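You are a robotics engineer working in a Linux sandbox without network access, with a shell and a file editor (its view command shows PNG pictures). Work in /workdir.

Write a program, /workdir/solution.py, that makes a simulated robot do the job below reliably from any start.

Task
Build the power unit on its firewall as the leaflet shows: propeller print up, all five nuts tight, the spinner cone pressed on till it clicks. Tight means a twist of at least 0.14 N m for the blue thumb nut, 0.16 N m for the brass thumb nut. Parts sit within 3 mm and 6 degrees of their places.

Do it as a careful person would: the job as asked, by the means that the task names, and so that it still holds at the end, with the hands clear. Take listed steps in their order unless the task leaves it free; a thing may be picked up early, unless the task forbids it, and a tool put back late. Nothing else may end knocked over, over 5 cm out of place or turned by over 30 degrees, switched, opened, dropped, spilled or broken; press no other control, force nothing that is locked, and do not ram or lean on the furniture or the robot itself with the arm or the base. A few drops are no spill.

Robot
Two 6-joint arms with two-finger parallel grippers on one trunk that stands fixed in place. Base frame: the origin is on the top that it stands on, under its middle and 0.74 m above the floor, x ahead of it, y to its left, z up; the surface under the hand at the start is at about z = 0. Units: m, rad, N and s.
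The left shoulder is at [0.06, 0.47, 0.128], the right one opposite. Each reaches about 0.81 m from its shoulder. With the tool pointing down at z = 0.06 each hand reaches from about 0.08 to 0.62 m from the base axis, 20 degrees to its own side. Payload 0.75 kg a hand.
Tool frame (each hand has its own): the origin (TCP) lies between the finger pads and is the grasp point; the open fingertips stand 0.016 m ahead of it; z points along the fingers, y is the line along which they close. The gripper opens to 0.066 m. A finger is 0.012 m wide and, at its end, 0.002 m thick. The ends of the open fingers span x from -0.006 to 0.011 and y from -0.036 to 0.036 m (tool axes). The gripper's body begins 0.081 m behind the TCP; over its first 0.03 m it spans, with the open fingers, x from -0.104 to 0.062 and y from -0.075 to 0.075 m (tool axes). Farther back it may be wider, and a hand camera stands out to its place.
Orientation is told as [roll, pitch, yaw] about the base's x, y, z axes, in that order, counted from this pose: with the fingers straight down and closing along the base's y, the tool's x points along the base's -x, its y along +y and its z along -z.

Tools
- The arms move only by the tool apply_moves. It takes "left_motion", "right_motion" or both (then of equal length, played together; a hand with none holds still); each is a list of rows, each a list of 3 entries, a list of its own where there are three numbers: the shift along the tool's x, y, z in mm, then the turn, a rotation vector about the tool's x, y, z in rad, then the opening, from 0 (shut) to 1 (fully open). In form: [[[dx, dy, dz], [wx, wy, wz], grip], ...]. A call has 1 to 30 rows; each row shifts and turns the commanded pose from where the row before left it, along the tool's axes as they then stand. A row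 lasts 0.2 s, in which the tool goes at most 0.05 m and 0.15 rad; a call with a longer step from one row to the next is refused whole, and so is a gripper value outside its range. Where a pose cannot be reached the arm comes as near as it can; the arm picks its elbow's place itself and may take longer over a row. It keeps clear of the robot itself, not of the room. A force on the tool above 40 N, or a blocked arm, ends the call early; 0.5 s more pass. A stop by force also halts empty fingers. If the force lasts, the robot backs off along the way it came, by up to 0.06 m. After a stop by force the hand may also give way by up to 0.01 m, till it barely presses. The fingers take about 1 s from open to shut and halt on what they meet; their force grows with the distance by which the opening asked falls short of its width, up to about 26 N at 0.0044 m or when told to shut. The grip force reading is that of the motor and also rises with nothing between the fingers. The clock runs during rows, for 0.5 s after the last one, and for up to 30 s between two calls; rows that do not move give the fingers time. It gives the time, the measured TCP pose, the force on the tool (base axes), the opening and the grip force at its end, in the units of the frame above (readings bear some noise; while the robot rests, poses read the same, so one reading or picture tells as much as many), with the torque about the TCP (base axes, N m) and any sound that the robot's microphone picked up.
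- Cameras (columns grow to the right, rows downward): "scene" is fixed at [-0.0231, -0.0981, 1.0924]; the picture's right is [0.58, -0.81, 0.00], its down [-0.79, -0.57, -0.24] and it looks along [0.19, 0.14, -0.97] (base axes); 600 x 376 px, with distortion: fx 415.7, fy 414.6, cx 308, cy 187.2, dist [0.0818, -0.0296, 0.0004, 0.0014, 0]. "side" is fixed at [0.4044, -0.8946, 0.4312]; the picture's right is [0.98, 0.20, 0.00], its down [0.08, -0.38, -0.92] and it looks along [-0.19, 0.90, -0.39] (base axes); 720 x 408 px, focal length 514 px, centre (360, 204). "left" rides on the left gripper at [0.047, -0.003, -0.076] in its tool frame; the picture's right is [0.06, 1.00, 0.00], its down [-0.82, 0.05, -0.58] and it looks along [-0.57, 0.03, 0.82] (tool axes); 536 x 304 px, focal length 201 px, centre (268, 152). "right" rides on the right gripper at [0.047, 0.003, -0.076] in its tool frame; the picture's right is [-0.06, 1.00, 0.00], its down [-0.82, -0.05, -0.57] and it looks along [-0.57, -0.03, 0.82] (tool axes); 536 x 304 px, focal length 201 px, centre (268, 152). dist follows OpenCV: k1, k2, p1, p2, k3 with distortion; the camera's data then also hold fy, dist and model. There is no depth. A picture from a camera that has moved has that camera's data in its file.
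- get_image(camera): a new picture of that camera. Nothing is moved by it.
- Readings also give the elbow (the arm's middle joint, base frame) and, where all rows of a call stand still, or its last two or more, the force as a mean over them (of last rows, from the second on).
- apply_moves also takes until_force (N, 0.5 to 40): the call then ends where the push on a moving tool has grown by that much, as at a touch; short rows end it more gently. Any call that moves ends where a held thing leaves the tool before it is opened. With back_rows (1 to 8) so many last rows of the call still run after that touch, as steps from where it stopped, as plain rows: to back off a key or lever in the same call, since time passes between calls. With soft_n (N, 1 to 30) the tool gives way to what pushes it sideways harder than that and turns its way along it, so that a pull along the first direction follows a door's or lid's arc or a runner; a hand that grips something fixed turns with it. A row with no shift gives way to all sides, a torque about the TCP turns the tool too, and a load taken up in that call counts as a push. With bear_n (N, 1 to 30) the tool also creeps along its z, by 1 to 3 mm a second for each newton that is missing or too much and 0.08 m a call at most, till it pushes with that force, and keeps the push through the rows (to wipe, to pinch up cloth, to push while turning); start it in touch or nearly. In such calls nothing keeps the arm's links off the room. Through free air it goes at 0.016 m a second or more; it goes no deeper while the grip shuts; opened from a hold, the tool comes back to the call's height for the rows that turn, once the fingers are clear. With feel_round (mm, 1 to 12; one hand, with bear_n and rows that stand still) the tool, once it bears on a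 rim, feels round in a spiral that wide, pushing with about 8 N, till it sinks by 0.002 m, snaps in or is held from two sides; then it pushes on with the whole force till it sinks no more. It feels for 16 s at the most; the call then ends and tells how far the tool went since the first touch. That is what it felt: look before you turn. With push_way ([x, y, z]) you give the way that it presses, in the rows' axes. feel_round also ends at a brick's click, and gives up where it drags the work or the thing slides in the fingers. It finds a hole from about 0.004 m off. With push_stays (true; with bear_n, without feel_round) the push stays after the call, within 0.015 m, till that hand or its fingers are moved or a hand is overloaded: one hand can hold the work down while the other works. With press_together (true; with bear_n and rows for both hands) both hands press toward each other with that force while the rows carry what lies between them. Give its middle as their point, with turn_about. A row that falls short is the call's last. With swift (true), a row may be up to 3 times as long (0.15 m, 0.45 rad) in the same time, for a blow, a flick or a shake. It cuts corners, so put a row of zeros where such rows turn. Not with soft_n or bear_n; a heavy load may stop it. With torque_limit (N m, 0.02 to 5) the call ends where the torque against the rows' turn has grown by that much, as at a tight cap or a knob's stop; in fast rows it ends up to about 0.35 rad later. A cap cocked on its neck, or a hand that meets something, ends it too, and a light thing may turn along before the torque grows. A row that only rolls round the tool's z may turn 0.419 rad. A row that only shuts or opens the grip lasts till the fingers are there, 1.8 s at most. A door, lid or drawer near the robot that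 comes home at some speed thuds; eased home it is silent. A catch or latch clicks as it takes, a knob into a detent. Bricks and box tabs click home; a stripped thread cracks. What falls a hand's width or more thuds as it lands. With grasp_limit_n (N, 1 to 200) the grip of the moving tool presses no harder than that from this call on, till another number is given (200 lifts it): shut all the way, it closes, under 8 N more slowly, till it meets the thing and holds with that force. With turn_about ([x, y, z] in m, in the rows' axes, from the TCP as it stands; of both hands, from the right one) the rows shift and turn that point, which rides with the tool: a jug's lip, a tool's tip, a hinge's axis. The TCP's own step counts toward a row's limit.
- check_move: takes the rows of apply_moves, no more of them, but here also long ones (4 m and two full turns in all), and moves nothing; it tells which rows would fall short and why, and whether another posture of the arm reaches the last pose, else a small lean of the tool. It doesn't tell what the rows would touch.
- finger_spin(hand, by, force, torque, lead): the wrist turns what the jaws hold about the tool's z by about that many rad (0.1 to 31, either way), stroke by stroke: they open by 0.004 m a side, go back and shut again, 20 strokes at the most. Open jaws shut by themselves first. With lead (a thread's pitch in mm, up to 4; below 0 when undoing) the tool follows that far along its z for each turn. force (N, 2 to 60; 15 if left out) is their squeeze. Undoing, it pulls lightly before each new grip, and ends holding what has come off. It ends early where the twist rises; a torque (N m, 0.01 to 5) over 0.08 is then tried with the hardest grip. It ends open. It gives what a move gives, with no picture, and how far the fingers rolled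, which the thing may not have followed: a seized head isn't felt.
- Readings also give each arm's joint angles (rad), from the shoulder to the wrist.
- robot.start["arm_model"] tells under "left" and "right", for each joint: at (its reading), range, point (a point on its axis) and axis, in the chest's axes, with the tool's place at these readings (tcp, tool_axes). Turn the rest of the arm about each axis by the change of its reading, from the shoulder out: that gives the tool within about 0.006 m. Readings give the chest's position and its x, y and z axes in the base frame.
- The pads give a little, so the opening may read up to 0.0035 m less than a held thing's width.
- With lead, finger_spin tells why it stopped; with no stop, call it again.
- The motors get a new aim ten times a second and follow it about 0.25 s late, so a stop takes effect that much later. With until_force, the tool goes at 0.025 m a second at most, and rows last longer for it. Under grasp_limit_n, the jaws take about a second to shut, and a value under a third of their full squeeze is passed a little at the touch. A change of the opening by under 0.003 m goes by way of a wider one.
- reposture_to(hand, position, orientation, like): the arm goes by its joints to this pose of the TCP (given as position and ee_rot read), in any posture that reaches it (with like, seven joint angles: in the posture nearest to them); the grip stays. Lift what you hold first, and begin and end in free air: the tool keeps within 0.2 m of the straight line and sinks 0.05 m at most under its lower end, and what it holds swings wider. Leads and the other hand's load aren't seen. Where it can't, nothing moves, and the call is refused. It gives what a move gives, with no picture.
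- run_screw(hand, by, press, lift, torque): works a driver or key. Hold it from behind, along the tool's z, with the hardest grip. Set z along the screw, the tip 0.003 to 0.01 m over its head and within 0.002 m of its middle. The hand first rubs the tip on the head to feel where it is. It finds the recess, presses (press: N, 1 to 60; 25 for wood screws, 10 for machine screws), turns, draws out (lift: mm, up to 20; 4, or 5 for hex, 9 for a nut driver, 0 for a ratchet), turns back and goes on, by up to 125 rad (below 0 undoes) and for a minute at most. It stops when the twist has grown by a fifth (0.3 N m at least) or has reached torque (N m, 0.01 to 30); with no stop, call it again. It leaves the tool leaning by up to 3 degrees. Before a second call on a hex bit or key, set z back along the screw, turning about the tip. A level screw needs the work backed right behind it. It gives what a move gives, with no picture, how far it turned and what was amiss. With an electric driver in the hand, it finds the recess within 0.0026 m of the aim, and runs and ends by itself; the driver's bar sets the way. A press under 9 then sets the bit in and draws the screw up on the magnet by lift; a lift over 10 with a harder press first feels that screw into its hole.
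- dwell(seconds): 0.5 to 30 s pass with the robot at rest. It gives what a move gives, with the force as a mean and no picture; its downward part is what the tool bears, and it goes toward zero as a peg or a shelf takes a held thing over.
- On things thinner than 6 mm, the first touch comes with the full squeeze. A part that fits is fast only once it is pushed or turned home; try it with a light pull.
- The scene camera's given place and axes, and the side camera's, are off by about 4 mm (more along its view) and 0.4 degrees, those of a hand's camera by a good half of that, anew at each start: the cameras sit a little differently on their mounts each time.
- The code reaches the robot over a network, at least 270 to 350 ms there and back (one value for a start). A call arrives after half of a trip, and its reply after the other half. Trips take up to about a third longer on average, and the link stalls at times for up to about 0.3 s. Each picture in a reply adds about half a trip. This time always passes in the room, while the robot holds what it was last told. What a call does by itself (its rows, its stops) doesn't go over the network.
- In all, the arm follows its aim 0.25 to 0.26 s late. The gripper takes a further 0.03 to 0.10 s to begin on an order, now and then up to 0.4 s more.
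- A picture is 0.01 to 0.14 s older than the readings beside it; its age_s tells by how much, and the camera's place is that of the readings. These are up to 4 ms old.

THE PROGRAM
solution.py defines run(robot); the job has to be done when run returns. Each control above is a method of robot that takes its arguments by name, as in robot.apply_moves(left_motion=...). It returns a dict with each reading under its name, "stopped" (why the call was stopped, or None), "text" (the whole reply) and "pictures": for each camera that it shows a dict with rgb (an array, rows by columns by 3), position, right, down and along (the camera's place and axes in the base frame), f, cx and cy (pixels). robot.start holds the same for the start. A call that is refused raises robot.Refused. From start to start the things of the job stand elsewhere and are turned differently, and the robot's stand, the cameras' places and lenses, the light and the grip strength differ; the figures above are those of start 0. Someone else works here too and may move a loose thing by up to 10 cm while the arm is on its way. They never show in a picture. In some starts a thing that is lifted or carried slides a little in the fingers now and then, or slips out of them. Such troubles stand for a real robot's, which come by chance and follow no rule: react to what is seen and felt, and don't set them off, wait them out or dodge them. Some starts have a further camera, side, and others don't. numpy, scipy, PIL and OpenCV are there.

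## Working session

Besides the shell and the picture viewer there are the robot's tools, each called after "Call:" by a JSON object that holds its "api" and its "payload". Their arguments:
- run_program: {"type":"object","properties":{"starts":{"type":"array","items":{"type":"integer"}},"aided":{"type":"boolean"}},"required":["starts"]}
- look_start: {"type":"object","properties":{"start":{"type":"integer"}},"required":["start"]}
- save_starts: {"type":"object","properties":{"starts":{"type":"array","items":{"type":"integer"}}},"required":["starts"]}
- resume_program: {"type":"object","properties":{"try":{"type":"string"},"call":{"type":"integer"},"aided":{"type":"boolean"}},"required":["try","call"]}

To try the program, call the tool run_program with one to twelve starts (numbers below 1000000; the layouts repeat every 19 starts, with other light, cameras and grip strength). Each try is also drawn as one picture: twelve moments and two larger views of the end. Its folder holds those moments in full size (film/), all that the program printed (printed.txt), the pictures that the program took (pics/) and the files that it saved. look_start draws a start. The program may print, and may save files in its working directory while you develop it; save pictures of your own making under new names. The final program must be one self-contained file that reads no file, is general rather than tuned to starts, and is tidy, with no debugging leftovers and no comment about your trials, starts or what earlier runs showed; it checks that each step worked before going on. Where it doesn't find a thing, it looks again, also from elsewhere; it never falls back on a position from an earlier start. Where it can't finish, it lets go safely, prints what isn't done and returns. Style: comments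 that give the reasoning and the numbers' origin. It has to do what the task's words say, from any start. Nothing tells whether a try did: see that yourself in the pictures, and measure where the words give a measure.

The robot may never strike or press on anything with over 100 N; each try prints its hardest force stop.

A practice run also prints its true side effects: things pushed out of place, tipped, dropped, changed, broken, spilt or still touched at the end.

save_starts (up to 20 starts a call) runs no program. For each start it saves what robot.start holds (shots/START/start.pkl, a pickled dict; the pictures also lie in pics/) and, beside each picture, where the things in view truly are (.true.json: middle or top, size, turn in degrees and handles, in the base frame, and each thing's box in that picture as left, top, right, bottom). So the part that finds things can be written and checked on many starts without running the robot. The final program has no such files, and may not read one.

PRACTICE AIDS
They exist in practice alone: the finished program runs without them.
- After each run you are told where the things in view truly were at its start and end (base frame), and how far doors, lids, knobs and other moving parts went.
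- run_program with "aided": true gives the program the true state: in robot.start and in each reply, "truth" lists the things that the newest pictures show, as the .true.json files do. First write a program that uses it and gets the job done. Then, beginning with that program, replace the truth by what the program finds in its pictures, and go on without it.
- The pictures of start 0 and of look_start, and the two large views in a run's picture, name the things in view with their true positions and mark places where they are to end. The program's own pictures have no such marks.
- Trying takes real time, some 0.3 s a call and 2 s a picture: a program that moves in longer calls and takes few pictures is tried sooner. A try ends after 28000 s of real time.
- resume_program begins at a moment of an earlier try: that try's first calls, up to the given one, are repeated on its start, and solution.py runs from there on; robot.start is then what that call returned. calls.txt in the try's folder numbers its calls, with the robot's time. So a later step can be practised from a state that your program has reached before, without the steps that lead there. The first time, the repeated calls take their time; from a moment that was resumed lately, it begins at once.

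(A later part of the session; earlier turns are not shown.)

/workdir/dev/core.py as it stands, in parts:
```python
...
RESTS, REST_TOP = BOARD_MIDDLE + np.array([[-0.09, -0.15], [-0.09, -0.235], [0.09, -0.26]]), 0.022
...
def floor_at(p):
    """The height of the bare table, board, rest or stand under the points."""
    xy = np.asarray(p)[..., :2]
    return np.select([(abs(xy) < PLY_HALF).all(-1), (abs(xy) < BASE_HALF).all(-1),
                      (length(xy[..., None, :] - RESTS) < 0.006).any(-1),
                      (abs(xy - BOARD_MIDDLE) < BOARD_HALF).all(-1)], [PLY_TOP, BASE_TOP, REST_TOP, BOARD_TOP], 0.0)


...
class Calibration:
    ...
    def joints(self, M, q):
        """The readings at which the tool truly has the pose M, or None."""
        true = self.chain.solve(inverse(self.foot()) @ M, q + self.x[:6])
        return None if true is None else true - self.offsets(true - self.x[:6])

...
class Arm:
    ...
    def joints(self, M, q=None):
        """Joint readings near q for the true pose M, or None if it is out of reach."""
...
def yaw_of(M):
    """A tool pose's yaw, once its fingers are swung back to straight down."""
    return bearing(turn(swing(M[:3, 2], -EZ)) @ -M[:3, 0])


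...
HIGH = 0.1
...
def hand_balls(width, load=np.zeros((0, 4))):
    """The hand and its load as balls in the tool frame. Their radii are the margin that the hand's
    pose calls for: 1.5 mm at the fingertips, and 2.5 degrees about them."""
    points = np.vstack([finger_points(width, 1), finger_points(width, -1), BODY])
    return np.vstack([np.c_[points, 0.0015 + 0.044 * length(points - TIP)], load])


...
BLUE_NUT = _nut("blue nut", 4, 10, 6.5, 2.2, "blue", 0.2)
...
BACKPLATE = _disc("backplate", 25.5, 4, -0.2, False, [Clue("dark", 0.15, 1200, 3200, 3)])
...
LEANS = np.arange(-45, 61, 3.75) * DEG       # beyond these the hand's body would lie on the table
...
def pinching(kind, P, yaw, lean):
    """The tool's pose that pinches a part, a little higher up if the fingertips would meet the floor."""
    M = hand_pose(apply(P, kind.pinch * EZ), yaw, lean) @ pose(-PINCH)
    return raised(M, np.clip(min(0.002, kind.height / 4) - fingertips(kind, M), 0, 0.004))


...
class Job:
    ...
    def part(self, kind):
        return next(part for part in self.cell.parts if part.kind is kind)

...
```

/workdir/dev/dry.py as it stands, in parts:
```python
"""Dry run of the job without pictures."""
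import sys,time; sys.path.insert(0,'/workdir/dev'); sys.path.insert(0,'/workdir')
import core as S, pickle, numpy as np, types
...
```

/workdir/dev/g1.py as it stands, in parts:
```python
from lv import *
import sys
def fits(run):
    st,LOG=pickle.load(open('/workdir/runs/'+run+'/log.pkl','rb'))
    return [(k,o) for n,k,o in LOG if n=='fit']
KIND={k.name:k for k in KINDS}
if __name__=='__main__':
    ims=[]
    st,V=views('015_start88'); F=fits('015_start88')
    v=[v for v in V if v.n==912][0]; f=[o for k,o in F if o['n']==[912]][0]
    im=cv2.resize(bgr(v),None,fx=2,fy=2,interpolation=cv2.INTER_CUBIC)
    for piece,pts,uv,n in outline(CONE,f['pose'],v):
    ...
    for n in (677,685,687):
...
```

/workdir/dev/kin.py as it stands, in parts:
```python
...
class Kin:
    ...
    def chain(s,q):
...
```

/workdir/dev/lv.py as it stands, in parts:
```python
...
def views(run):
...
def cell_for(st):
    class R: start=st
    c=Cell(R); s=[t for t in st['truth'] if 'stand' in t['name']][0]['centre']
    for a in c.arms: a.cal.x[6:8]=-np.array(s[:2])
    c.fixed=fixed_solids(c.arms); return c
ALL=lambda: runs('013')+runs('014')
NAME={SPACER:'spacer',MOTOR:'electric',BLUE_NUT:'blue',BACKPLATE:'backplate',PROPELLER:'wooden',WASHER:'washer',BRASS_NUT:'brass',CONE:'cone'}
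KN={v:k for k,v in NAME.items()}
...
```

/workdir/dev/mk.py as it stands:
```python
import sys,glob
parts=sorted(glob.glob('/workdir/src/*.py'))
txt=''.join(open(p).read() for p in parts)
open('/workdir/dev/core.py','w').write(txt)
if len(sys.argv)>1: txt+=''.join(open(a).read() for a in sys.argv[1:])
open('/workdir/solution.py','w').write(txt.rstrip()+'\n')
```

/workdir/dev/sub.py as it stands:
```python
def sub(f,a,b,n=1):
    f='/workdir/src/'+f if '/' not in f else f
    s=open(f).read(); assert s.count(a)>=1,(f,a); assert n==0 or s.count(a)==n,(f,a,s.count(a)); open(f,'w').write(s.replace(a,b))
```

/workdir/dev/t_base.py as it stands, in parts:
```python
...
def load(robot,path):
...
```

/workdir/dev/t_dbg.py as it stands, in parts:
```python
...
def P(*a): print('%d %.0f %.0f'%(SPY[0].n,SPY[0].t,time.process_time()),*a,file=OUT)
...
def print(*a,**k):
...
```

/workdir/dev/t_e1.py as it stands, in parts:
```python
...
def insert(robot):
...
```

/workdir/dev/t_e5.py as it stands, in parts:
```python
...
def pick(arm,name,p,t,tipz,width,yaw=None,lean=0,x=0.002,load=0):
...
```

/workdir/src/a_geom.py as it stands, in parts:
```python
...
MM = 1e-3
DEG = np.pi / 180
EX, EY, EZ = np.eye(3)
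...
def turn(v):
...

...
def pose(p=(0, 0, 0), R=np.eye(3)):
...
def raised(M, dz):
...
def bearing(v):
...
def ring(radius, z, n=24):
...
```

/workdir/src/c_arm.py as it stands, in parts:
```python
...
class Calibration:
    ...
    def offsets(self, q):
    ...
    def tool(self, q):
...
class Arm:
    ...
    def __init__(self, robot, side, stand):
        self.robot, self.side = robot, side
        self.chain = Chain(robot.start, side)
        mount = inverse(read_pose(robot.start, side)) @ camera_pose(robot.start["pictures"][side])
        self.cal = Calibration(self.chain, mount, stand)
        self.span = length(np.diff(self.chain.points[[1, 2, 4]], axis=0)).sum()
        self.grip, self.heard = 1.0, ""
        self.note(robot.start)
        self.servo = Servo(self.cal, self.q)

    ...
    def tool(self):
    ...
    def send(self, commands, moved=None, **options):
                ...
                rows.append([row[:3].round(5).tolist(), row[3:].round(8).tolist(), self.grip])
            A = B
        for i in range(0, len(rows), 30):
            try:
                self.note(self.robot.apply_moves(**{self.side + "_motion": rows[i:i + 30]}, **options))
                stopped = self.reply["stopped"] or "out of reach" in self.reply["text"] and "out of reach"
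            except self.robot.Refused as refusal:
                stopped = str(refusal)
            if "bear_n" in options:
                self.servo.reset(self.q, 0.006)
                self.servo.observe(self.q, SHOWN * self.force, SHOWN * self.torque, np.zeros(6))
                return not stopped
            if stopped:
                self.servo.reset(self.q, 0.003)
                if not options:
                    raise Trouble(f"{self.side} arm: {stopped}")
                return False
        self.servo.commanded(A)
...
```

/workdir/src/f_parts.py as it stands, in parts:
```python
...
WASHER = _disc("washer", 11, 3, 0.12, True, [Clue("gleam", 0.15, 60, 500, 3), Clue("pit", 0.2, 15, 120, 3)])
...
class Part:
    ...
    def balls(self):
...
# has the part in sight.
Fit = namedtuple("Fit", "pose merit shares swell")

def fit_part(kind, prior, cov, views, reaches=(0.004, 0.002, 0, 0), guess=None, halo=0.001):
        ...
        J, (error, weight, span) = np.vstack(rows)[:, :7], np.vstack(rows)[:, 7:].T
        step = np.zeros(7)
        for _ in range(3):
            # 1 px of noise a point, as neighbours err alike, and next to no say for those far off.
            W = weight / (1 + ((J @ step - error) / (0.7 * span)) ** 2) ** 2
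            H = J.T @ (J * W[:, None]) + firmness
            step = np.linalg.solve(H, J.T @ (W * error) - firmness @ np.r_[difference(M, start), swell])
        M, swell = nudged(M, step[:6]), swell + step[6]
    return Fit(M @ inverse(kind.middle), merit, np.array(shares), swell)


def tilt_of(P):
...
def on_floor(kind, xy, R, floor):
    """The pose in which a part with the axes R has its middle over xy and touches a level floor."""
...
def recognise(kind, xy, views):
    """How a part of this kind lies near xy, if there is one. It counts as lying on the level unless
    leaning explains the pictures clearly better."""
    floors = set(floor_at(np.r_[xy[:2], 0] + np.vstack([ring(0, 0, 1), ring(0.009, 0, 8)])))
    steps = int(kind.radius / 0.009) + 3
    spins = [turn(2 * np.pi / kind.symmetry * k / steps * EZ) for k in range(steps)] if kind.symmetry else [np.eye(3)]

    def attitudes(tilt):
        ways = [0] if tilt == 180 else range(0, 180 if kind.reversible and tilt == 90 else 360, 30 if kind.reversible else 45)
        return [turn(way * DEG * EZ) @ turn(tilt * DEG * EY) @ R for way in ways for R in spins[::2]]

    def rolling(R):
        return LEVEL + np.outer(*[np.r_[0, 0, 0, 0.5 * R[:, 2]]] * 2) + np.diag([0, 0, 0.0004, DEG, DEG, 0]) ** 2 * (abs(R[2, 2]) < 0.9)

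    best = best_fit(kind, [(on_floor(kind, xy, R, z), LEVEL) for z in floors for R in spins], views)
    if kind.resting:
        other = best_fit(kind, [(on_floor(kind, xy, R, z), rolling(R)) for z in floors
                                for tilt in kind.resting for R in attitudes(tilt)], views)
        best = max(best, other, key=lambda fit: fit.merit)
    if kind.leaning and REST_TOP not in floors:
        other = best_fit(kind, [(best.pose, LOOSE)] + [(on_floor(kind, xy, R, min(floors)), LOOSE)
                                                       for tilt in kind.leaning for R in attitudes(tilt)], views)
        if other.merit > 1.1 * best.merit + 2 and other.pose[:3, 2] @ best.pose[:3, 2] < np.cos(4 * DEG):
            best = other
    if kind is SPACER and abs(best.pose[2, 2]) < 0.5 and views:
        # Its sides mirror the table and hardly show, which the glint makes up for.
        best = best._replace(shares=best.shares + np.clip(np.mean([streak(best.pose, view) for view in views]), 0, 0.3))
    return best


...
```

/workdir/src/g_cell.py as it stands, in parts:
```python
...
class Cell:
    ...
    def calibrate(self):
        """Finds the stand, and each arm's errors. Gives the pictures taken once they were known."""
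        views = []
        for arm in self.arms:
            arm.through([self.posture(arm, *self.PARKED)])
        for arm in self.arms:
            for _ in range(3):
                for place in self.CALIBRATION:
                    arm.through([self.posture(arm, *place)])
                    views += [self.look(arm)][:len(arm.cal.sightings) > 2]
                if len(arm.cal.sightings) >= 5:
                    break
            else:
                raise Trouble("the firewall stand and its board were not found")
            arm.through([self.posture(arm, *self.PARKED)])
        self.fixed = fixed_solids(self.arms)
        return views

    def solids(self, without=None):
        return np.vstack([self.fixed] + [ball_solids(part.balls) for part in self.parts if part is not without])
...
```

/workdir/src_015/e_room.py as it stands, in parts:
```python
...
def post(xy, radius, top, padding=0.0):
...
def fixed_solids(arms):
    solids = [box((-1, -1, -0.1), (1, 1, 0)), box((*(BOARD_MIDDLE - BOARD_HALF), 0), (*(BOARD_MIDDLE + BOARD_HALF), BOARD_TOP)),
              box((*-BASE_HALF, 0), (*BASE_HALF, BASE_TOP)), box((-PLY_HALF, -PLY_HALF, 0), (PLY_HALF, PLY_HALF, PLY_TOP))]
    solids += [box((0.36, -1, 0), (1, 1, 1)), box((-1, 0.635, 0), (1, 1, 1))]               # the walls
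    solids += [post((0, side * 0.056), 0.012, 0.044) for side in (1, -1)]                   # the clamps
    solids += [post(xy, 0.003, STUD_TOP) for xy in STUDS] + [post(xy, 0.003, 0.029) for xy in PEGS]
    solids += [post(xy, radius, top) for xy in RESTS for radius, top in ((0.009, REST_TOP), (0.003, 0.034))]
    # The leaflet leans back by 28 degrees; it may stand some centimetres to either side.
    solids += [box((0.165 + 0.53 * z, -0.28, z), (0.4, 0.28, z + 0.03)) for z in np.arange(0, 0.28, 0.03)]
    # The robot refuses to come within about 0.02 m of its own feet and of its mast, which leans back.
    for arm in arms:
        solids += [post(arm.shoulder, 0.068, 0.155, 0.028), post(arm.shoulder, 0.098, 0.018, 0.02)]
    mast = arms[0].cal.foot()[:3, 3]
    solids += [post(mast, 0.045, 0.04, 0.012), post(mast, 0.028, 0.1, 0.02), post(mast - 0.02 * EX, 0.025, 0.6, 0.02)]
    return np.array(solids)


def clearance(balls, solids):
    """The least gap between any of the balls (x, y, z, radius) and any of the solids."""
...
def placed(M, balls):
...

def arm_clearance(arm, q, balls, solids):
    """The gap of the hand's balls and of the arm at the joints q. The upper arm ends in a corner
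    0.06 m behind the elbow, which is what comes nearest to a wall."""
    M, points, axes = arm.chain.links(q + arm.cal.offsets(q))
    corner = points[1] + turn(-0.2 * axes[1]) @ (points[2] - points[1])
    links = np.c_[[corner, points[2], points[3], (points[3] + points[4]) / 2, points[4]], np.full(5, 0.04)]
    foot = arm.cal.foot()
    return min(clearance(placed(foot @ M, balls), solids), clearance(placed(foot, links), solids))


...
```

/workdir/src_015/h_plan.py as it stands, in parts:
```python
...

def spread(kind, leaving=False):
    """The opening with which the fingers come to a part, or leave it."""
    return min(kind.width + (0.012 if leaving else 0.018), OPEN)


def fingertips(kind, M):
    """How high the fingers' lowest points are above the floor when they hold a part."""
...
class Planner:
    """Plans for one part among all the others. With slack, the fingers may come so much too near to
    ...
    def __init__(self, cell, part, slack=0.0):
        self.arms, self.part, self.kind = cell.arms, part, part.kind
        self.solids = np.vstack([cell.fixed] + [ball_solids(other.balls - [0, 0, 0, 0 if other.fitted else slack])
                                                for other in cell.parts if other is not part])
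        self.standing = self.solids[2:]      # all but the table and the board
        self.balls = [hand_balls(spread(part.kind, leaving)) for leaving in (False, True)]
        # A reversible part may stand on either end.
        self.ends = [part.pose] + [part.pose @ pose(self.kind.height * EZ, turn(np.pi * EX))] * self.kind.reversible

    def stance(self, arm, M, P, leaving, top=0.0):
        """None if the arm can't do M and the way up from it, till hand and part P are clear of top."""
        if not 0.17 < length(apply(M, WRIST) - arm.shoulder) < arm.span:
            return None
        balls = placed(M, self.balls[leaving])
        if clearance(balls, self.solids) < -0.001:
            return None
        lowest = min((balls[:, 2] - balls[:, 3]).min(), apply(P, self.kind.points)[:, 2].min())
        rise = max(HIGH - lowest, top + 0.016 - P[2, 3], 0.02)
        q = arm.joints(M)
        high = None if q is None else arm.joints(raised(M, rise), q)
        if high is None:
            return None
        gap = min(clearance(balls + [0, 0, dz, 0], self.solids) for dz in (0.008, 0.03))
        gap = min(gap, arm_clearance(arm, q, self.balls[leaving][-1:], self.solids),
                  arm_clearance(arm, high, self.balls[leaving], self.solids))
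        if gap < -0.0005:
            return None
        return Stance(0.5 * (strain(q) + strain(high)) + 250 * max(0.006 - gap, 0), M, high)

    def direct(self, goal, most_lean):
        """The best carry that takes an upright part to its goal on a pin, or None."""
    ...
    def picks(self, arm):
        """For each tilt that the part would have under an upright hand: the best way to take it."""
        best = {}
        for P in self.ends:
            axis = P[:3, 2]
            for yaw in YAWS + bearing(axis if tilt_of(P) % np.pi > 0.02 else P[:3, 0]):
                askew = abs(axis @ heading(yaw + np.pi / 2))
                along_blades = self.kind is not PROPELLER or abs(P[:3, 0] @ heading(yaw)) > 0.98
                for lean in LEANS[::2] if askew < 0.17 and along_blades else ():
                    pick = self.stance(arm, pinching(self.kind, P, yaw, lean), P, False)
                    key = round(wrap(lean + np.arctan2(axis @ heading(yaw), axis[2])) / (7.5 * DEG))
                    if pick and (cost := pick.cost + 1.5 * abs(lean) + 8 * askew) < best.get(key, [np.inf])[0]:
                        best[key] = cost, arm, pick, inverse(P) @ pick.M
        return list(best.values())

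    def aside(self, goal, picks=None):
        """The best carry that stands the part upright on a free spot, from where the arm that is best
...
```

```bash
cd /workdir && cat > /tmp/e5.py <<'EOF'
import sys; sys.path.insert(0,'/workdir/dev')
from sub import sub
sub('e_room.py','''    # The robot refuses to come within about 0.02 m of its own feet and of its mast, which leans back.
    for arm in arms:
        solids += [post(arm.shoulder, 0.068, 0.155, 0.028), post(arm.shoulder, 0.098, 0.018, 0.02)]
    mast = arms[0].cal.foot()[:3, 3]
    solids += [post(mast, 0.045, 0.04, 0.012), post(mast, 0.028, 0.1, 0.02), post(mast - 0.02 * EX, 0.025, 0.6, 0.02)]
    return np.array(solids)
''','''    return np.vstack(solids + [own_solids(arms, 0.25)])


def own_solids(arms, share=1.0):
    """The arms' feet and the mast, which leans back, with a share of the room the robot keeps from them."""
    mast = arms[0].cal.foot()[:3, 3]
    solids = [post(mast, 0.045, 0.04, 0.012), post(mast, 0.028, 0.1, 0.02), post(mast - 0.02 * EX, 0.025, 0.6, 0.02)]
    for arm in arms:
        solids += [post(arm.shoulder, 0.068, 0.155, 0.031), post(arm.shoulder, 0.098, 0.018, 0.02)]
    return np.array(solids) * np.r_[np.ones(7), share]
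''')
sub('e_room.py','''def arm_clearance(arm, q, balls, solids):
    """The gap of the hand's balls and of the arm at the joints q. The upper arm ends in a corner
    0.06 m behind the elbow, which is what comes nearest to a wall."""
    M, points, axes = arm.chain.links(q + arm.cal.offsets(q))
    corner = points[1] + turn(-0.2 * axes[1]) @ (points[2] - points[1])
    links = np.c_[[corner, points[2], points[3], (points[3] + points[4]) / 2, points[4]], np.full(5, 0.04)]
    foot = arm.cal.foot()
    return min(clearance(placed(foot @ M, balls), solids), clearance(placed(foot, links), solids))
''','''def body_clearance(arm, q, balls, solids):
    """The gap at the joints q of the arm's links, and of its hand to the robot itself, which the robot
    judges by its uncalibrated readings. The upper arm ends in a corner 0.06 m behind the elbow."""
    M, points, axes = arm.chain.links(q)
    corner = points[1] + turn(-0.2 * axes[1]) @ (points[2] - points[1])
    links = np.c_[[corner, points[2], points[3], (points[3] + points[4]) / 2, points[4]], np.full(5, 0.04)]
    foot = arm.cal.foot()
    return min(clearance(placed(foot @ M, balls), arm.keep_out), clearance(placed(foot, links), solids))


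def arm_clearance(arm, q, balls, solids):
    return min(clearance(placed(arm.cal.tool(q), balls), solids), body_clearance(arm, q, balls, solids))
''')
sub('h_plan.py','''arm_clearance(arm, q, self.balls[leaving][-1:], self.solids),''','''body_clearance(arm, q, self.balls[leaving], self.solids),''')
sub('g_cell.py','''        self.fixed = fixed_solids(self.arms)
''','''        self.fixed = fixed_solids(self.arms)
        for arm in self.arms:
            arm.keep_out = own_solids(self.arms)
''')
sub('c_arm.py','''        self.grip, self.heard = 1.0, ""
''','''        self.grip, self.heard = 1.0, ""
        self.keep_out = np.zeros((0, 8))          # the robot's own solids
''')
sub('c_arm.py','''            if "bear_n" in options:
                self.servo.reset''','''            if stopped and "meet the robot" in self.reply["text"]:
                self.keep_out[:, 7] += 0.004      # so that the next plan keeps farther off
            if "bear_n" in options:
                self.servo.reset''')
sub('f_parts.py','''    if kind.leaning and REST_TOP not in floors:
''','''    # A thin disc shows its tilt too poorly for that, unless there is a ledge under it to lean on.
    ledge = np.ptp(floor_at(np.r_[xy[:2], 0] + ring(kind.radius + 0.003, 0, 12))) > 0
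    if kind.leaning and REST_TOP not in floors and (ledge or kind.height > 0.005):
''')
sub('f_parts.py','''Fit = namedtuple("Fit", "pose merit shares swell")''','''Fit = namedtuple("Fit", "pose merit shares")''')
sub('f_parts.py',''', merit, np.array(shares), swell)''',''', merit, np.array(shares))''')
sub('/workdir/dev/lv.py','''    c.fixed=fixed_solids(c.arms); return c''','''    c.fixed=fixed_solids(c.arms)
    for a in c.arms: a.keep_out=own_solids(c.arms)
    return c''')
EOF
python3 /tmp/e5.py; python3 dev/mk.py dev/t_dbg.py dev/t_job.py; cat dev/dry.py; cat > dev/h6.py <<'EOF'
from lv import *
import time
st,L=pickle.load(open('runs/015_start91/log.pkl','rb')); c=cell_for(st)
w=[p for p in c.parts if p.kind is WASHER][0]; goal=pose([0,0,0.118])
for xy in ((-0.15,0),(-0.05,0.25),(-0.186,0.2)):
  for tilt in (0,10,20):
    for az in (0,60,150,270) if tilt else (0,):
        w.pose=on_floor(WASHER,np.array(xy),turn(az*DEG*EZ)@turn(tilt*DEG*EY),0.012 if xy[0]>-0.18 else 0.012-0.011*np.sin(tilt*DEG))
        t=time.time(); pl=Planner(c,w); d=pl.direct(goal,26*DEG); pk=sum(map(pl.picks,c.arms),[]); a=pl.aside(goal,pk) if pk else None
        print(xy,tilt,az,'direct',d and round(d.cost,1),'picks',len(pk),'aside',a and (round(a.cost,1),round(tilt_of(a.goal)/DEG)),'%.1f s'%(time.time()-t))
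EOF
timeout 500 python3 dev/h6.py
```

```text
"""Dry run of the job without pictures."""
import sys,time; sys.path.insert(0,'/workdir/dev'); sys.path.insert(0,'/workdir')
import core as S, pickle, numpy as np, types
sys.modules['solution']=S
import fake
L=int(sys.argv[1]); st,ps=pickle.load(open('v/lay%d.pkl'%L,'rb'))
class F(fake.Fake):
    def __init__(s):
        s.start=st; s.t=0; s.n=0; s.turned=0; s.width=0.01
        s.ch={k:S.Chain(s.start,k) for k in('left','right')}; s.q={k:np.array(s.start[k+'_joint angles'])[S.Chain.MOVING] for k in s.ch}
        s.M={k:s.ch[k].forward(s.q[k]) for k in s.ch}; s.g={k:.066 for k in s.ch}
    def apply_moves(s,**k):
        o=super().apply_moves(**k); s.n+=1
        for side in s.ch:
            if s.g[side]==0: o[side+'_opening']=s.width-0.0015
        if k.get('torque_limit')==0.12:
            s.turned+=1
            if s.turned%8==0: o['stopped']='torque'
        return o
f=F(); c=[t['centre'] for t in st['truth'] if 'stand' in t['name']][0]; pics=[0]
def look(self,arm):
    arm.cal.x[6:8]=-np.array(c[:2]); arm.cal.sightings.append(0); pics[0]+=1; f.t+=0.7
    return types.SimpleNamespace(tool=arm.tool)
S.Cell.look=look
def refresh(self,views,near=None):
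    global cell; cell=self
    if all(p.pose is None for p in self.parts):
        for p,(n,P) in zip(self.parts,ps): p.pose=P
S.Cell.refresh=refresh
def recognise(kind,xy,views):
    p=min((p for p in cell.parts if p.kind is kind),key=lambda p:S.length(p.middle-xy)); f.width=kind.width
    P=p.pose
    if getattr(p,'moved',0):
        t=S.tilt_of(P); rest=min([0,*kind.resting],key=lambda r:abs(r*S.DEG-t))*S.DEG
        ax=S.unit(np.cross(S.EZ,P[:3,2])); P=S.on_floor(kind,p.middle,S.turn(ax*(rest-t))@P[:3,:3],S.floor_at(P[:3,3]))
    p.moved=1
    return S.Fit(P,10,np.array([.8,.8]),None)
S.recognise=recognise
S.fit_part=lambda kind,P,*a:S.Fit(P,10,np.array([.8]),None)
def bear(self,n,way,**o):
    self.glide(S.PINCH,S.apply(self.tool,S.PINCH)-S.EZ*max(way-0.003,0)); self.heard+='snap'; return True
S.Arm.bear=bear; S.Arm.twist=0.3
_do=S.Job.do; T=[]
def do(self,step): _do(self,step); T.append('%s %.0f'%(step.kind.name[:5],f.t))
S.Job.do=do
S.run(f); print(L,'time %.0f'%f.t,'calls',f.n,'pics',pics[0],'cpu %.0f'%time.process_time(),T)
(-0.15, 0) 0 0 direct None picks 0 aside None 1.7 s
(-0.15, 0) 10 0 direct None picks 0 aside None 0.7 s
(-0.15, 0) 10 60 direct None picks 0 aside None 0.7 s
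(-0.15, 0) 10 150 direct None picks 0 aside None 0.7 s
(-0.15, 0) 10 270 direct None picks 0 aside None 0.7 s
(-0.15, 0) 20 0 direct None picks 0 aside None 0.2 s
(-0.15, 0) 20 60 direct None picks 0 aside None 0.2 s
(-0.15, 0) 20 150 direct None picks 0 aside None 0.2 s
(-0.15, 0) 20 270 direct None picks 0 aside None 0.2 s
(-0.05, 0.25) 0 0 direct None picks 0 aside None 1.6 s
(-0.05, 0.25) 10 0 direct None picks 0 aside None 0.6 s
(-0.05, 0.25) 10 60 direct None picks 0 aside None 0.6 s
(-0.05, 0.25) 10 150 direct None picks 0 aside None 0.6 s
(-0.05, 0.25) 10 270 direct None picks 0 aside None 0.6 s
(-0.05, 0.25) 20 0 direct None picks 0 aside None 0.2 s
(-0.05, 0.25) 20 60 direct None picks 0 aside None 0.2 s
(-0.05, 0.25) 20 150 direct None picks 0 aside None 0.2 s
(-0.05, 0.25) 20 270 direct None picks 0 aside None 0.2 s
(-0.186, 0.2) 0 0 direct None picks 0 aside None 1.6 s
(-0.186, 0.2) 10 0 direct None picks 0 aside None 0.6 s
(-0.186, 0.2) 10 60 direct None picks 0 aside None 0.6 s
(-0.186, 0.2) 10 150 direct None picks 0 aside None 0.6 s
(-0.186, 0.2) 10 270 direct None picks 0 aside None 0.6 s
(-0.186, 0.2) 20 0 direct None picks 0 aside None 0.2 s
(-0.186, 0.2) 20 60 direct None picks 0 aside None 0.2 s
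(-0.186, 0.2) 20 150 direct None picks 0 aside None 0.2 s
(-0.186, 0.2) 20 270 direct None picks 0 aside None 0.2 s
```

```bash
cd /workdir && cat > /tmp/e6.py <<'EOF'
import sys; sys.path.insert(0,'/workdir/dev')
from sub import sub
sub('h_plan.py','''        if clearance(balls, self.solids) < -0.001:
            return None
''','''        # The margin may shrink by 1 mm here, and vanish where the fingertips are meant to touch the floor.
        if clearance(balls + [0, 0, 0.002 * (fingertips(self.kind, M) < TOUCH), 0], self.solids) < -0.001:
            return None
''')
sub('h_plan.py','''

def spread(kind''','''TOUCH = 0.0015                               # fingertips that must go lower than this are set on the floor


def spread(kind''')
sub('h_plan.py','''        self.balls = [hand_balls(spread(part.kind, leaving)) for leaving in (False, True)]
''','''        self.balls = [hand_balls(spread(part.kind, leaving)) for leaving in (False, True)]
''')
EOF
python3 /tmp/e6.py; python3 dev/mk.py dev/t_dbg.py dev/t_job.py; cat >> dev/h6.py <<'EOF'
w.pose=None
w=[p for p in c.parts if p.kind is BACKPLATE][0]; goal=pose([0,0,0.103])
for xy in ((-0.13,0),(-0.186,0.2)):
  for tilt in (0,12):
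    for az in (0,180) if tilt else (0,):
        w.pose=on_floor(BACKPLATE,np.array(xy),turn(az*DEG*EZ)@turn(tilt*DEG*EY),0.012 if xy[0]>-0.18 else 0.012-0.0255*np.sin(tilt*DEG))
        t=time.time(); pl=Planner(c,w); d=pl.direct(goal,26*DEG); pk=sum(map(pl.picks,c.arms),[]); a=pl.aside(goal,pk) if pk else None
        print(xy,tilt,az,'direct',d and round(d.cost,1),'picks',len(pk),'aside',a and (round(a.cost,1),round(tilt_of(a.goal)/DEG)),'%.1f s'%(time.time()-t))
w.pose=None
w=[p for p in c.parts if p.kind is BLUE_NUT][0]; goal=pose([0.037,0.037,0.068])
for az in (150,180,210):
    w.pose=on_floor(BLUE_NUT,np.array([-0.1935,0.344]),turn(az*DEG*EZ)@turn(47*DEG*EY),0)
    t=time.time(); pl=Planner(c,w); pk=sum(map(pl.picks,c.arms),[]); a=pl.aside(goal,pk) if pk else None
    print(az,'picks',len(pk),'aside',a and (round(a.cost,1),round(tilt_of(a.goal)/DEG),np.arccos(-a.pick.M[2,2])/DEG),'%.1f s'%(time.time()-t))
EOF
timeout 500 python3 dev/h6.py
```

```text
(-0.15, 0) 0 0 direct 0.0 picks 38 aside (np.float64(0.0), 0) 3.9 s
(-0.15, 0) 10 0 direct None picks 68 aside (np.float64(0.5), 3) 4.2 s
(-0.15, 0) 10 60 direct None picks 65 aside (np.float64(0.4), 3) 4.2 s
(-0.15, 0) 10 150 direct None picks 64 aside (np.float64(0.4), 3) 4.1 s
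(-0.15, 0) 10 270 direct None picks 58 aside (np.float64(0.4), 3) 4.0 s
(-0.15, 0) 20 0 direct None picks 69 aside (np.float64(0.9), 1) 1.3 s
(-0.15, 0) 20 60 direct None picks 69 aside (np.float64(0.7), 1) 1.4 s
(-0.15, 0) 20 150 direct None picks 59 aside (np.float64(0.6), 1) 1.3 s
(-0.15, 0) 20 270 direct None picks 56 aside (np.float64(0.8), 1) 1.4 s
(-0.05, 0.25) 0 0 direct 0.1 picks 20 aside (np.float64(0.1), 0) 2.9 s
(-0.05, 0.25) 10 0 direct None picks 33 aside (np.float64(0.4), 3) 3.0 s
(-0.05, 0.25) 10 60 direct None picks 33 aside (np.float64(0.7), 3) 3.1 s
(-0.05, 0.25) 10 150 direct None picks 33 aside (np.float64(0.4), 3) 3.0 s
(-0.05, 0.25) 10 270 direct None picks 33 aside (np.float64(0.5), 3) 3.0 s
(-0.05, 0.25) 20 0 direct None picks 41 aside (np.float64(0.9), 1) 1.0 s
(-0.05, 0.25) 20 60 direct None picks 41 aside (np.float64(1.1), 1) 1.1 s
(-0.05, 0.25) 20 150 direct None picks 41 aside (np.float64(0.6), 1) 0.9 s
(-0.05, 0.25) 20 270 direct None picks 41 aside (np.float64(1.0), 1) 1.1 s
(-0.186, 0.2) 0 0 direct 0.4 picks 26 aside (np.float64(0.5), 0) 2.7 s
(-0.186, 0.2) 10 0 direct None picks 29 aside (np.float64(0.9), 3) 2.2 s
(-0.186, 0.2) 10 60 direct None picks 29 aside (np.float64(1.0), 3) 2.2 s
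(-0.186, 0.2) 10 150 direct None picks 25 aside (np.float64(0.9), 3) 2.2 s
(-0.186, 0.2) 10 270 direct None picks 23 aside (np.float64(0.8), 3) 2.2 s
(-0.186, 0.2) 20 0 direct None picks 34 aside (np.float64(1.0), 1) 0.8 s
(-0.186, 0.2) 20 60 direct None picks 28 aside (np.float64(1.1), 1) 0.8 s
(-0.186, 0.2) 20 150 direct None picks 24 aside (np.float64(1.0), 1) 0.7 s
(-0.186, 0.2) 20 270 direct None picks 26 aside (np.float64(0.9), 1) 0.8 s
(-0.13, 0) 0 0 direct 0.0 picks 30 aside (np.float64(0.1), 0) 3.4 s
(-0.13, 0) 12 0 direct None picks 69 aside (np.float64(0.6), 1) 2.3 s
(-0.13, 0) 12 180 direct None picks 56 aside (np.float64(0.6), 1) 2.3 s
(-0.186, 0.2) 0 0 direct 0.5 picks 22 aside (np.float64(0.6), 0) 2.6 s
(-0.186, 0.2) 12 0 direct None picks 31 aside (np.float64(1.0), 1) 1.5 s
(-0.186, 0.2) 12 180 direct None picks 25 aside (np.float64(1.0), 1) 1.5 s
150 picks 0 aside None 0.0 s
180 picks 0 aside None 0.0 s
210 picks 0 aside None 0.0 s
```

```bash
cd /workdir && cat > dev/h7.py <<'EOF'
from g1 import *
import time
st,V=views('015_start80'); c=cell_for(st)
F=[o for k,o in fits('015_start80') if k=='take' and o['kind']=='blue nut']
w=[p for p in c.parts if p.kind is BLUE_NUT][0]; goal=pose([0.037,0.037,0.068])
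print([ (t['name'],t['centre'],t['tilt']) for t in st['truth'] if 'blue' in t['name']])
for f in F[1:]:
    w.pose=f['prior']; print('az',bearing(w.pose[:3,2])/DEG,tilt_of(w.pose)/DEG)
    for slack in (0,):
        t=time.time(); pl=Planner(c,w,slack); pk=sum(map(pl.picks,c.arms),[]); a=pl.aside(goal,pk) if pk else None
        print('picks',[(round(p[0],1),round(np.arccos(-p[2].M[2,2])/DEG),round(yaw_of(p[2].M)/DEG)) for p in pk],'aside',a and (round(a.cost,1),round(tilt_of(a.goal)/DEG),np.arccos(-a.pick.M[2,2])/DEG),'%.1f s'%(time.time()-t))
EOF
timeout 500 python3 dev/h7.py
```

```text
[('blue thumb nut', [0.133, 0.334, 0.009], 48), ('blue thumb nut', [0.459, 0.379, 0.018], 0), ('blue thumb nut', [0.486, 0.443, 0.006], 0), ('blue thumb nut', [0.357, 0.321, 0.018], 0)]
az -174.8948254799311 47.468272454316384
picks [(np.float64(3.1), 38, -175), (np.float64(2.7), 45, -175), (np.float64(3.0), 53, -175), (np.float64(2.0), 45, 5), (np.float64(1.9), 38, 5)] aside (np.float64(9.8), 89, np.float64(37.5)) 0.3 s
az -179.5335556813497 49.084776946829834
picks [] aside None 0.0 s
az -174.20755838379543 44.891881851766726
picks [(np.float64(3.2), 38, -174), (np.float64(2.9), 45, -174), (np.float64(2.3), 45, 6), (np.float64(2.0), 38, 6)] aside (np.float64(10.0), 90, np.float64(37.5)) 0.3 s
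az 179.15474479256844 48.7292086339676
picks [] aside None 0.0 s
az -178.3521841183017 49.398039582150886
picks [] aside None 0.0 s
```

```bash
cd /workdir && python3 - <<'EOF'
import sys; sys.path.insert(0,'/workdir/dev')
from sub import sub
sub('h_plan.py','askew < 0.17','askew < 0.37')
EOF
python3 dev/mk.py dev/t_dbg.py dev/t_job.py; timeout 500 python3 dev/h7.py | sed 's/np.float64//g'
```

```text
[('blue thumb nut', [0.133, 0.334, 0.009], 48), ('blue thumb nut', [0.459, 0.379, 0.018], 0), ('blue thumb nut', [0.486, 0.443, 0.006], 0), ('blue thumb nut', [0.357, 0.321, 0.018], 0)]
az -174.8948254799311 47.468272454316384
picks [((3.1), 38, -175), ((2.7), 45, -175), ((3.0), 53, -175), ((2.0), 45, 5), ((1.9), 38, 5)] aside ((9.8), 89, (37.5)) 0.4 s
az -179.5335556813497 49.084776946829834
picks [] aside None 0.1 s
az -174.20755838379543 44.891881851766726
picks [((3.2), 38, -174), ((2.9), 45, -174), ((2.3), 45, 6), ((2.0), 38, 6)] aside ((10.0), 90, (37.5)) 0.4 s
az 179.15474479256844 48.7292086339676
picks [] aside None 0.1 s
az -178.3521841183017 49.398039582150886
picks [] aside None 0.1 s
```

```bash
cd /workdir && cat > dev/h8.py <<'EOF'
from g1 import *
st,V=views('015_start80'); c=cell_for(st); arm=c.arms[0]
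F=[o for k,o in fits('015_start80') if k=='take' and o['kind']=='blue nut']
w=[p for p in c.parts if p.kind is BLUE_NUT][0]; w.pose=P=F[2]['prior']; pl=Planner(c,w); balls=pl.balls[0]
for dy in (-45,-30,-15,0,15,30,45,135,150,165,180,195,210):
    row=[]
    for lean in LEANS[::2]:
        M=pinching(BLUE_NUT,P,bearing(P[:3,2])+dy*DEG,lean); g=clearance(placed(M,balls),pl.solids); q=arm.joints(M)
        if q is None: row.append('  reach  '); continue
        B=placed(M,balls); rise=max(HIGH-(B[:,2]-B[:,3]).min(),0.02); hi=arm.joints(raised(M,rise),q)
        row.append('%2.0f/%3.0f/%s'%(min(g/MM,9),body_clearance(arm,q,balls,pl.solids)/MM,'--' if hi is None else '%2.0f'%min(arm_clearance(arm,hi,balls,pl.solids)/MM,9)))
    print('%4d'%dy,*row)
print(LEANS[::2]/DEG)
EOF
timeout 500 python3 dev/h8.py
```

```text
 -45   reach     reach     reach     reach     reach     reach   -18/-41/-40 -16/-40/-24 -3/-26/ 4 -2/ -6/ 9   reach     reach     reach     reach     reach  
 -30   reach     reach     reach     reach     reach     reach   -18/-41/-40 -12/-36/-23 -2/-23/ 5 -2/ -7/ 9 -3/ 10/ 9 -3/ 18/ 9 -3/ 18/ 9 -3/ 18/ 9 -7/ 19/ 9
 -15   reach     reach     reach     reach     reach     reach   -3/-24/-40 -3/-19/-24 -3/-13/ 4 -3/ -3/ 9 -3/ 10/ 9 -3/ 15/ 9 -3/ 15/ 9 -3/ 15/ 9 -7/ 15/ 9
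   0   reach     reach     reach     reach     reach     reach   -10/-34/-40 -2/-26/-25 -1/-18/ 2 -2/-10/ 9 -2/ -1/ 9 -2/  8/ 9 -2/ 13/ 9 -2/ 13/ 9 -7/ 13/ 9
  15 -8/-31/-24 -8/-31/-23 -9/-32/-40 -9/-32/-40 -9/-32/-40 -9/-32/-40 -9/-33/-40 -7/-30/-28 -4/-27/-1 -3/-23/ 2 -3/-17/ 4 -3/-11/ 6 -3/ -4/ 9 -3/  3/ 9 -7/  9/ 9
  30 -2/-15/-4 -2/-20/-5 -2/-23/-18 -3/-26/-39 -5/-28/-40 -6/-29/-40 -6/-29/-40 -6/-29/-32 -6/-29/-8 -5/-28/-9 -4/-27/-10 -3/-26/-11 -3/-23/-10 -3/-19/-10 -7/-14/-7
  45 -3/  6/ 9 -3/ -2/ 9 -3/ -9/ 4 -2/-16/-20 -2/-22/-39 -4/-27/-40 -10/-33/-40 -13/-36/-38 -12/-36/-14 -13/-36/-19 -13/-36/-26 -13/-36/-31 -12/-35/-30 -12/-35/-32 -11/-34/-30
 135 -4/ 22/ 9 -3/ 22/ 9 -3/ 22/ 9 -2/ 22/ 9 -2/ 11/ 9 -2/ -0/-18 -2/-12/-40   reach     reach     reach     reach     reach     reach     reach     reach  
 150 -3/ 17/ 9 -3/ 17/ 9 -3/ 17/ 9 -2/ 17/ 9 -2/ 13/ 9 -2/  4/-18 -2/ -5/-40   reach     reach     reach     reach     reach     reach     reach     reach  
 165 -3/ 14/ 9 -3/ 14/ 9 -3/ 14/ 9 -3/ 12/ 9 -3/  2/ 9 -3/ -8/-18 -3/-19/-40   reach     reach     reach     reach     reach     reach     reach     reach  
 180 -2/ 12/ 9 -2/ 12/ 9 -2/  3/ 9 -2/ -6/ 9 -1/-14/ 5  0/-22/-20 -7/-31/-40 -16/-39/-40   reach     reach     reach     reach     reach     reach   -16/-39/-38
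 195 -3/ -2/ 7 -3/ -8/ 5 -3/-15/ 4 -3/-21/ 2 -3/-25/-0 -5/-29/-23 -9/-32/-40 -9/-32/-40 -9/-32/-40 -9/-32/-40 -9/-33/-40 -8/-32/-23 -8/-31/-24 -7/-30/-23 -6/-28/-21
 210 -3/-21/-11 -3/-25/-11 -4/-27/-11 -5/-28/-9 -6/-29/-7 -6/-29/-28 -6/-29/-40 -6/-29/-40 -5/-28/-40 -4/-27/-40 -2/-25/-23 -2/-21/-4 -2/-17/-4 -2/-12/-3 -5/ -6/ 2
[-45.  -37.5 -30.  -22.5 -15.   -7.5   0.    7.5  15.   22.5  30.   37.5  45.   52.5  60. ]
```

```bash
cd /workdir && python3 - <<'EOF'
import sys; sys.path.insert(0,'/workdir/dev')
from sub import sub
sub('h_plan.py','''                    pick = self.stance(arm, pinching(self.kind, P, yaw, lean), P, False)
                    key''','''                    M = pinching(self.kind, P, yaw, lean)
                    pick = self.stance(arm, M, P, False)
                    if not pick and self.kind.height > 0.01 and 3 * DEG < tilt_of(P) < 177 * DEG:
                        pick = self.stance(arm, raised(M, 0.0025), P, False)      # clear of what it leans on
                    key''')
sub('h_plan.py','''self.solids) < -0.001:
            return None
        lowest''','''self.solids) < -0.001 - self.slack / 3:
            return None
        lowest''')
sub('h_plan.py','''        self.arms, self.part, self.kind = cell.arms, part, part.kind
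''','''        self.arms, self.part, self.kind, self.slack = cell.arms, part, part.kind, slack
''')
EOF
python3 dev/mk.py dev/t_dbg.py dev/t_job.py; sed -i 's/for slack in (0,)/for slack in (0,0.003)/' dev/h7.py; timeout 500 python3 dev/h7.py | sed 's/np.float64//g'
```

```text
[('blue thumb nut', [0.133, 0.334, 0.009], 48), ('blue thumb nut', [0.459, 0.379, 0.018], 0), ('blue thumb nut', [0.486, 0.443, 0.006], 0), ('blue thumb nut', [0.357, 0.321, 0.018], 0)]
az -174.8948254799311 47.468272454316384
picks [((3.1), 38, -175), ((2.7), 45, -175), ((3.0), 53, -175), ((2.0), 45, 5), ((1.9), 38, 5)] aside ((9.8), 89, (37.5)) 0.5 s
picks [((3.1), 38, -175), ((2.7), 45, -175), ((3.0), 53, -175), ((2.0), 45, 5), ((1.9), 38, 5), ((3.5), 30, -10), ((3.7), 23, -10), ((3.9), 30, 170)] aside ((8.5), 20, (29.99999999999999)) 0.6 s
az -179.5335556813497 49.084776946829834
picks [((2.5), 52, -180), ((1.7), 45, 0)] aside ((9.4), 90, (45.0)) 0.4 s
picks [((2.4), 38, -180), ((2.4), 45, -180), ((2.5), 52, -180), ((1.7), 38, 0), ((2.3), 30, 0), ((3.4), 30, -15), ((3.6), 23, -15), ((1.7), 45, 0), ((4.3), 30, 165), ((4.2), 38, 165)] aside ((8.9), 21, (30.000000000000004)) 0.5 s
az -174.20755838379543 44.891881851766726
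picks [((3.2), 38, -174), ((2.9), 45, -174), ((2.7), 52, -174), ((2.3), 45, 6), ((2.0), 38, 6)] aside ((10.0), 90, (37.5)) 0.5 s
picks [((3.2), 38, -174), ((2.9), 45, -174), ((3.3), 52, -174), ((3.5), 30, -9), ((2.3), 45, 6), ((2.0), 38, 6), ((3.6), 23, -9), ((3.9), 30, 171)] aside ((7.8), 20, (29.99999999999999)) 0.6 s
az 179.15474479256844 48.7292086339676
picks [((3.0), 30, 179), ((2.5), 52, 179), ((3.2), 38, -16), ((1.7), 45, -1), ((1.8), 30, -1)] aside ((7.5), 19, (29.99999999999999)) 0.4 s
picks [((3.0), 30, 179), ((2.5), 38, 179), ((2.4), 45, 179), ((2.5), 52, 179), ((1.7), 45, -1), ((1.7), 38, -1), ((1.8), 30, -1), ((3.6), 23, -16)] aside ((7.5), 19, (29.99999999999999)) 0.5 s
az -178.3521841183017 49.398039582150886
picks [((2.5), 52, -178), ((2.6), 30, 2), ((1.7), 45, 2)] aside ((9.4), 91, (45.0)) 0.4 s
picks [((2.5), 38, -178), ((2.4), 45, -178), ((2.5), 52, -178), ((1.7), 38, 2), ((2.6), 30, 2), ((3.3), 30, -13), ((3.5), 23, -13), ((1.7), 45, 2), ((4.2), 30, 167), ((4.1), 38, 167)] aside ((9.4), 91, (45.0)) 0.5 s
```

```bash
cd /workdir && grep -h "state" runs/015_start*/out.txt | cut -c1-140; python3 - <<'EOF'
import pickle,glob
n=s=0
for d in sorted(glob.glob('/workdir/runs/015_start*')):
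    st,L=pickle.load(open(d+'/log.pkl','rb'))
    for a,k,o in L:
        if a=='apply_moves' and k.get('torque_limit')==0.2:
            n+=1
            if o['stopped']: s+=1; print(d[-2:],o['stopped'][:90])
print(n,s)
EOF
```

```text
753 1460 38    state propeller at [0.7, 0.3, 113.9] tilt 1.1 yaw 89.5 ERR [-1.3, 0.3, 1.9] true tilt 0 dyaw -0.5
779 1506 39    state propeller at [0.7, 0.3, 113.9] tilt 1.1 yaw 89.5 ERR [-0.3, 0.3, 1.9] true tilt 0 dyaw -0.5
856 1667 44    state propeller at [0.7, 0.3, 113.9] tilt 1.1 yaw 89.5 ERR [-0.3, 0.3, 1.9] true tilt 0 dyaw -0.5
902 1768 47    state propeller at [0.7, 0.3, 113.9] tilt 1.1 yaw 89.5 ERR [-1.3, 0.3, 1.9] true tilt 0 dyaw 0.5
694 1339 42    state propeller at [0.3, 0.0, 114.2] tilt 1.4 yaw 90.2 ERR [0.3, 0.0, 2.2] true tilt 0 dyaw 0.2
718 1381 44    state propeller at [0.3, 0.0, 114.2] tilt 1.4 yaw 90.2 ERR [0.3, 0.0, 2.2] true tilt 0 dyaw 0.2
796 1526 46    state propeller at [0.3, 0.0, 114.2] tilt 1.4 yaw 90.2 ERR [0.3, 0.0, 2.2] true tilt 0 dyaw 0.2
844 1624 48    state propeller at [0.3, 0.0, 114.2] tilt 1.4 yaw 90.2 ERR [0.3, 0.0, 2.2] true tilt 0 dyaw 0.2
604 1206 34    state propeller at [-0.4, 0.1, 114.6] tilt 1.3 yaw 90.0 ERR [-0.4, 0.1, 2.6] true tilt 0 dyaw -0.0
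629 1252 36    state propeller at [-0.4, 0.1, 114.6] tilt 1.3 yaw 90.0 ERR [-0.4, 0.1, 2.6] true tilt 0 dyaw -0.0
705 1403 40    state propeller at [-0.4, 0.1, 114.6] tilt 1.3 yaw 90.0 ERR [0.6, -0.9, 2.6] true tilt 0 dyaw -0.0
753 1515 44    state propeller at [-0.4, 0.1, 114.6] tilt 1.3 yaw 90.0 ERR [-0.4, 0.1, 2.6] true tilt 0 dyaw 1.0
801 1647 54    state propeller at [0.1, -0.2, 112.3] tilt 0.8 yaw 90.5 ERR [1.1, 0.8, 0.3] true tilt 0 dyaw 0.5
823 1690 55    state propeller at [0.1, -0.2, 112.3] tilt 0.8 yaw 90.5 ERR [1.1, 0.8, 0.3] true tilt 0 dyaw 0.5
899 1836 57    state propeller at [0.1, -0.2, 112.3] tilt 0.8 yaw 90.5 ERR [0.1, 0.8, 0.3] true tilt 0 dyaw 1.5
625 1225 36    state propeller at [-0.4, 0.0, 114.4] tilt 1.4 yaw 90.0 ERR [0.6, 0.0, 2.4] true tilt 0 dyaw -0.0
647 1267 37    state propeller at [-0.4, 0.0, 114.4] tilt 1.4 yaw 90.0 ERR [0.6, 0.0, 2.4] true tilt 0 dyaw -0.0
660 1301 35    state propeller at [0.1, 0.1, 114.5] tilt 0.9 yaw 90.6 ERR [0.1, 0.1, 2.5] true tilt 0 dyaw -0.4
676 1339 38    state propeller at [0.2, -0.0, 114.1] tilt 1.2 yaw 89.3 ERR [0.2, -0.0, 2.1] true tilt 0 dyaw 0.3
700 1382 40    state propeller at [0.2, -0.0, 114.1] tilt 1.2 yaw 89.3 ERR [0.2, -0.0, 2.1] true tilt 0 dyaw 0.3
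779 1531 43    state propeller at [0.2, -0.0, 114.1] tilt 1.2 yaw 89.3 ERR [0.2, -0.0, 2.1] true tilt 0 dyaw 0.3
827 1635 45    state propeller at [0.2, -0.0, 114.1] tilt 1.2 yaw 89.3 ERR [0.2, 1.0, 2.1] true tilt 0 dyaw 0.3
76 stopped in row 6 (left hand): the torque grew by the amount asked; the commanded pose is n
77 stopped in row 8 (left hand): the torque grew by the amount asked; the commanded pose is n
77 stopped in row 3 (left hand): the torque grew by the amount asked; the commanded pose is n
81 stopped in row 7 (right hand): the torque grew by the amount asked; the commanded pose is 
81 stopped in row 7 (right hand): the torque grew by the amount asked; the commanded pose is 
82 stopped in row 8 (right hand): the torque grew by the amount asked; the commanded pose is 
82 stopped in row 6 (right hand): the torque grew by the amount asked; the commanded pose is 
82 stopped in row 7 (right hand): the torque grew by the amount asked; the commanded pose is 
386 8
```

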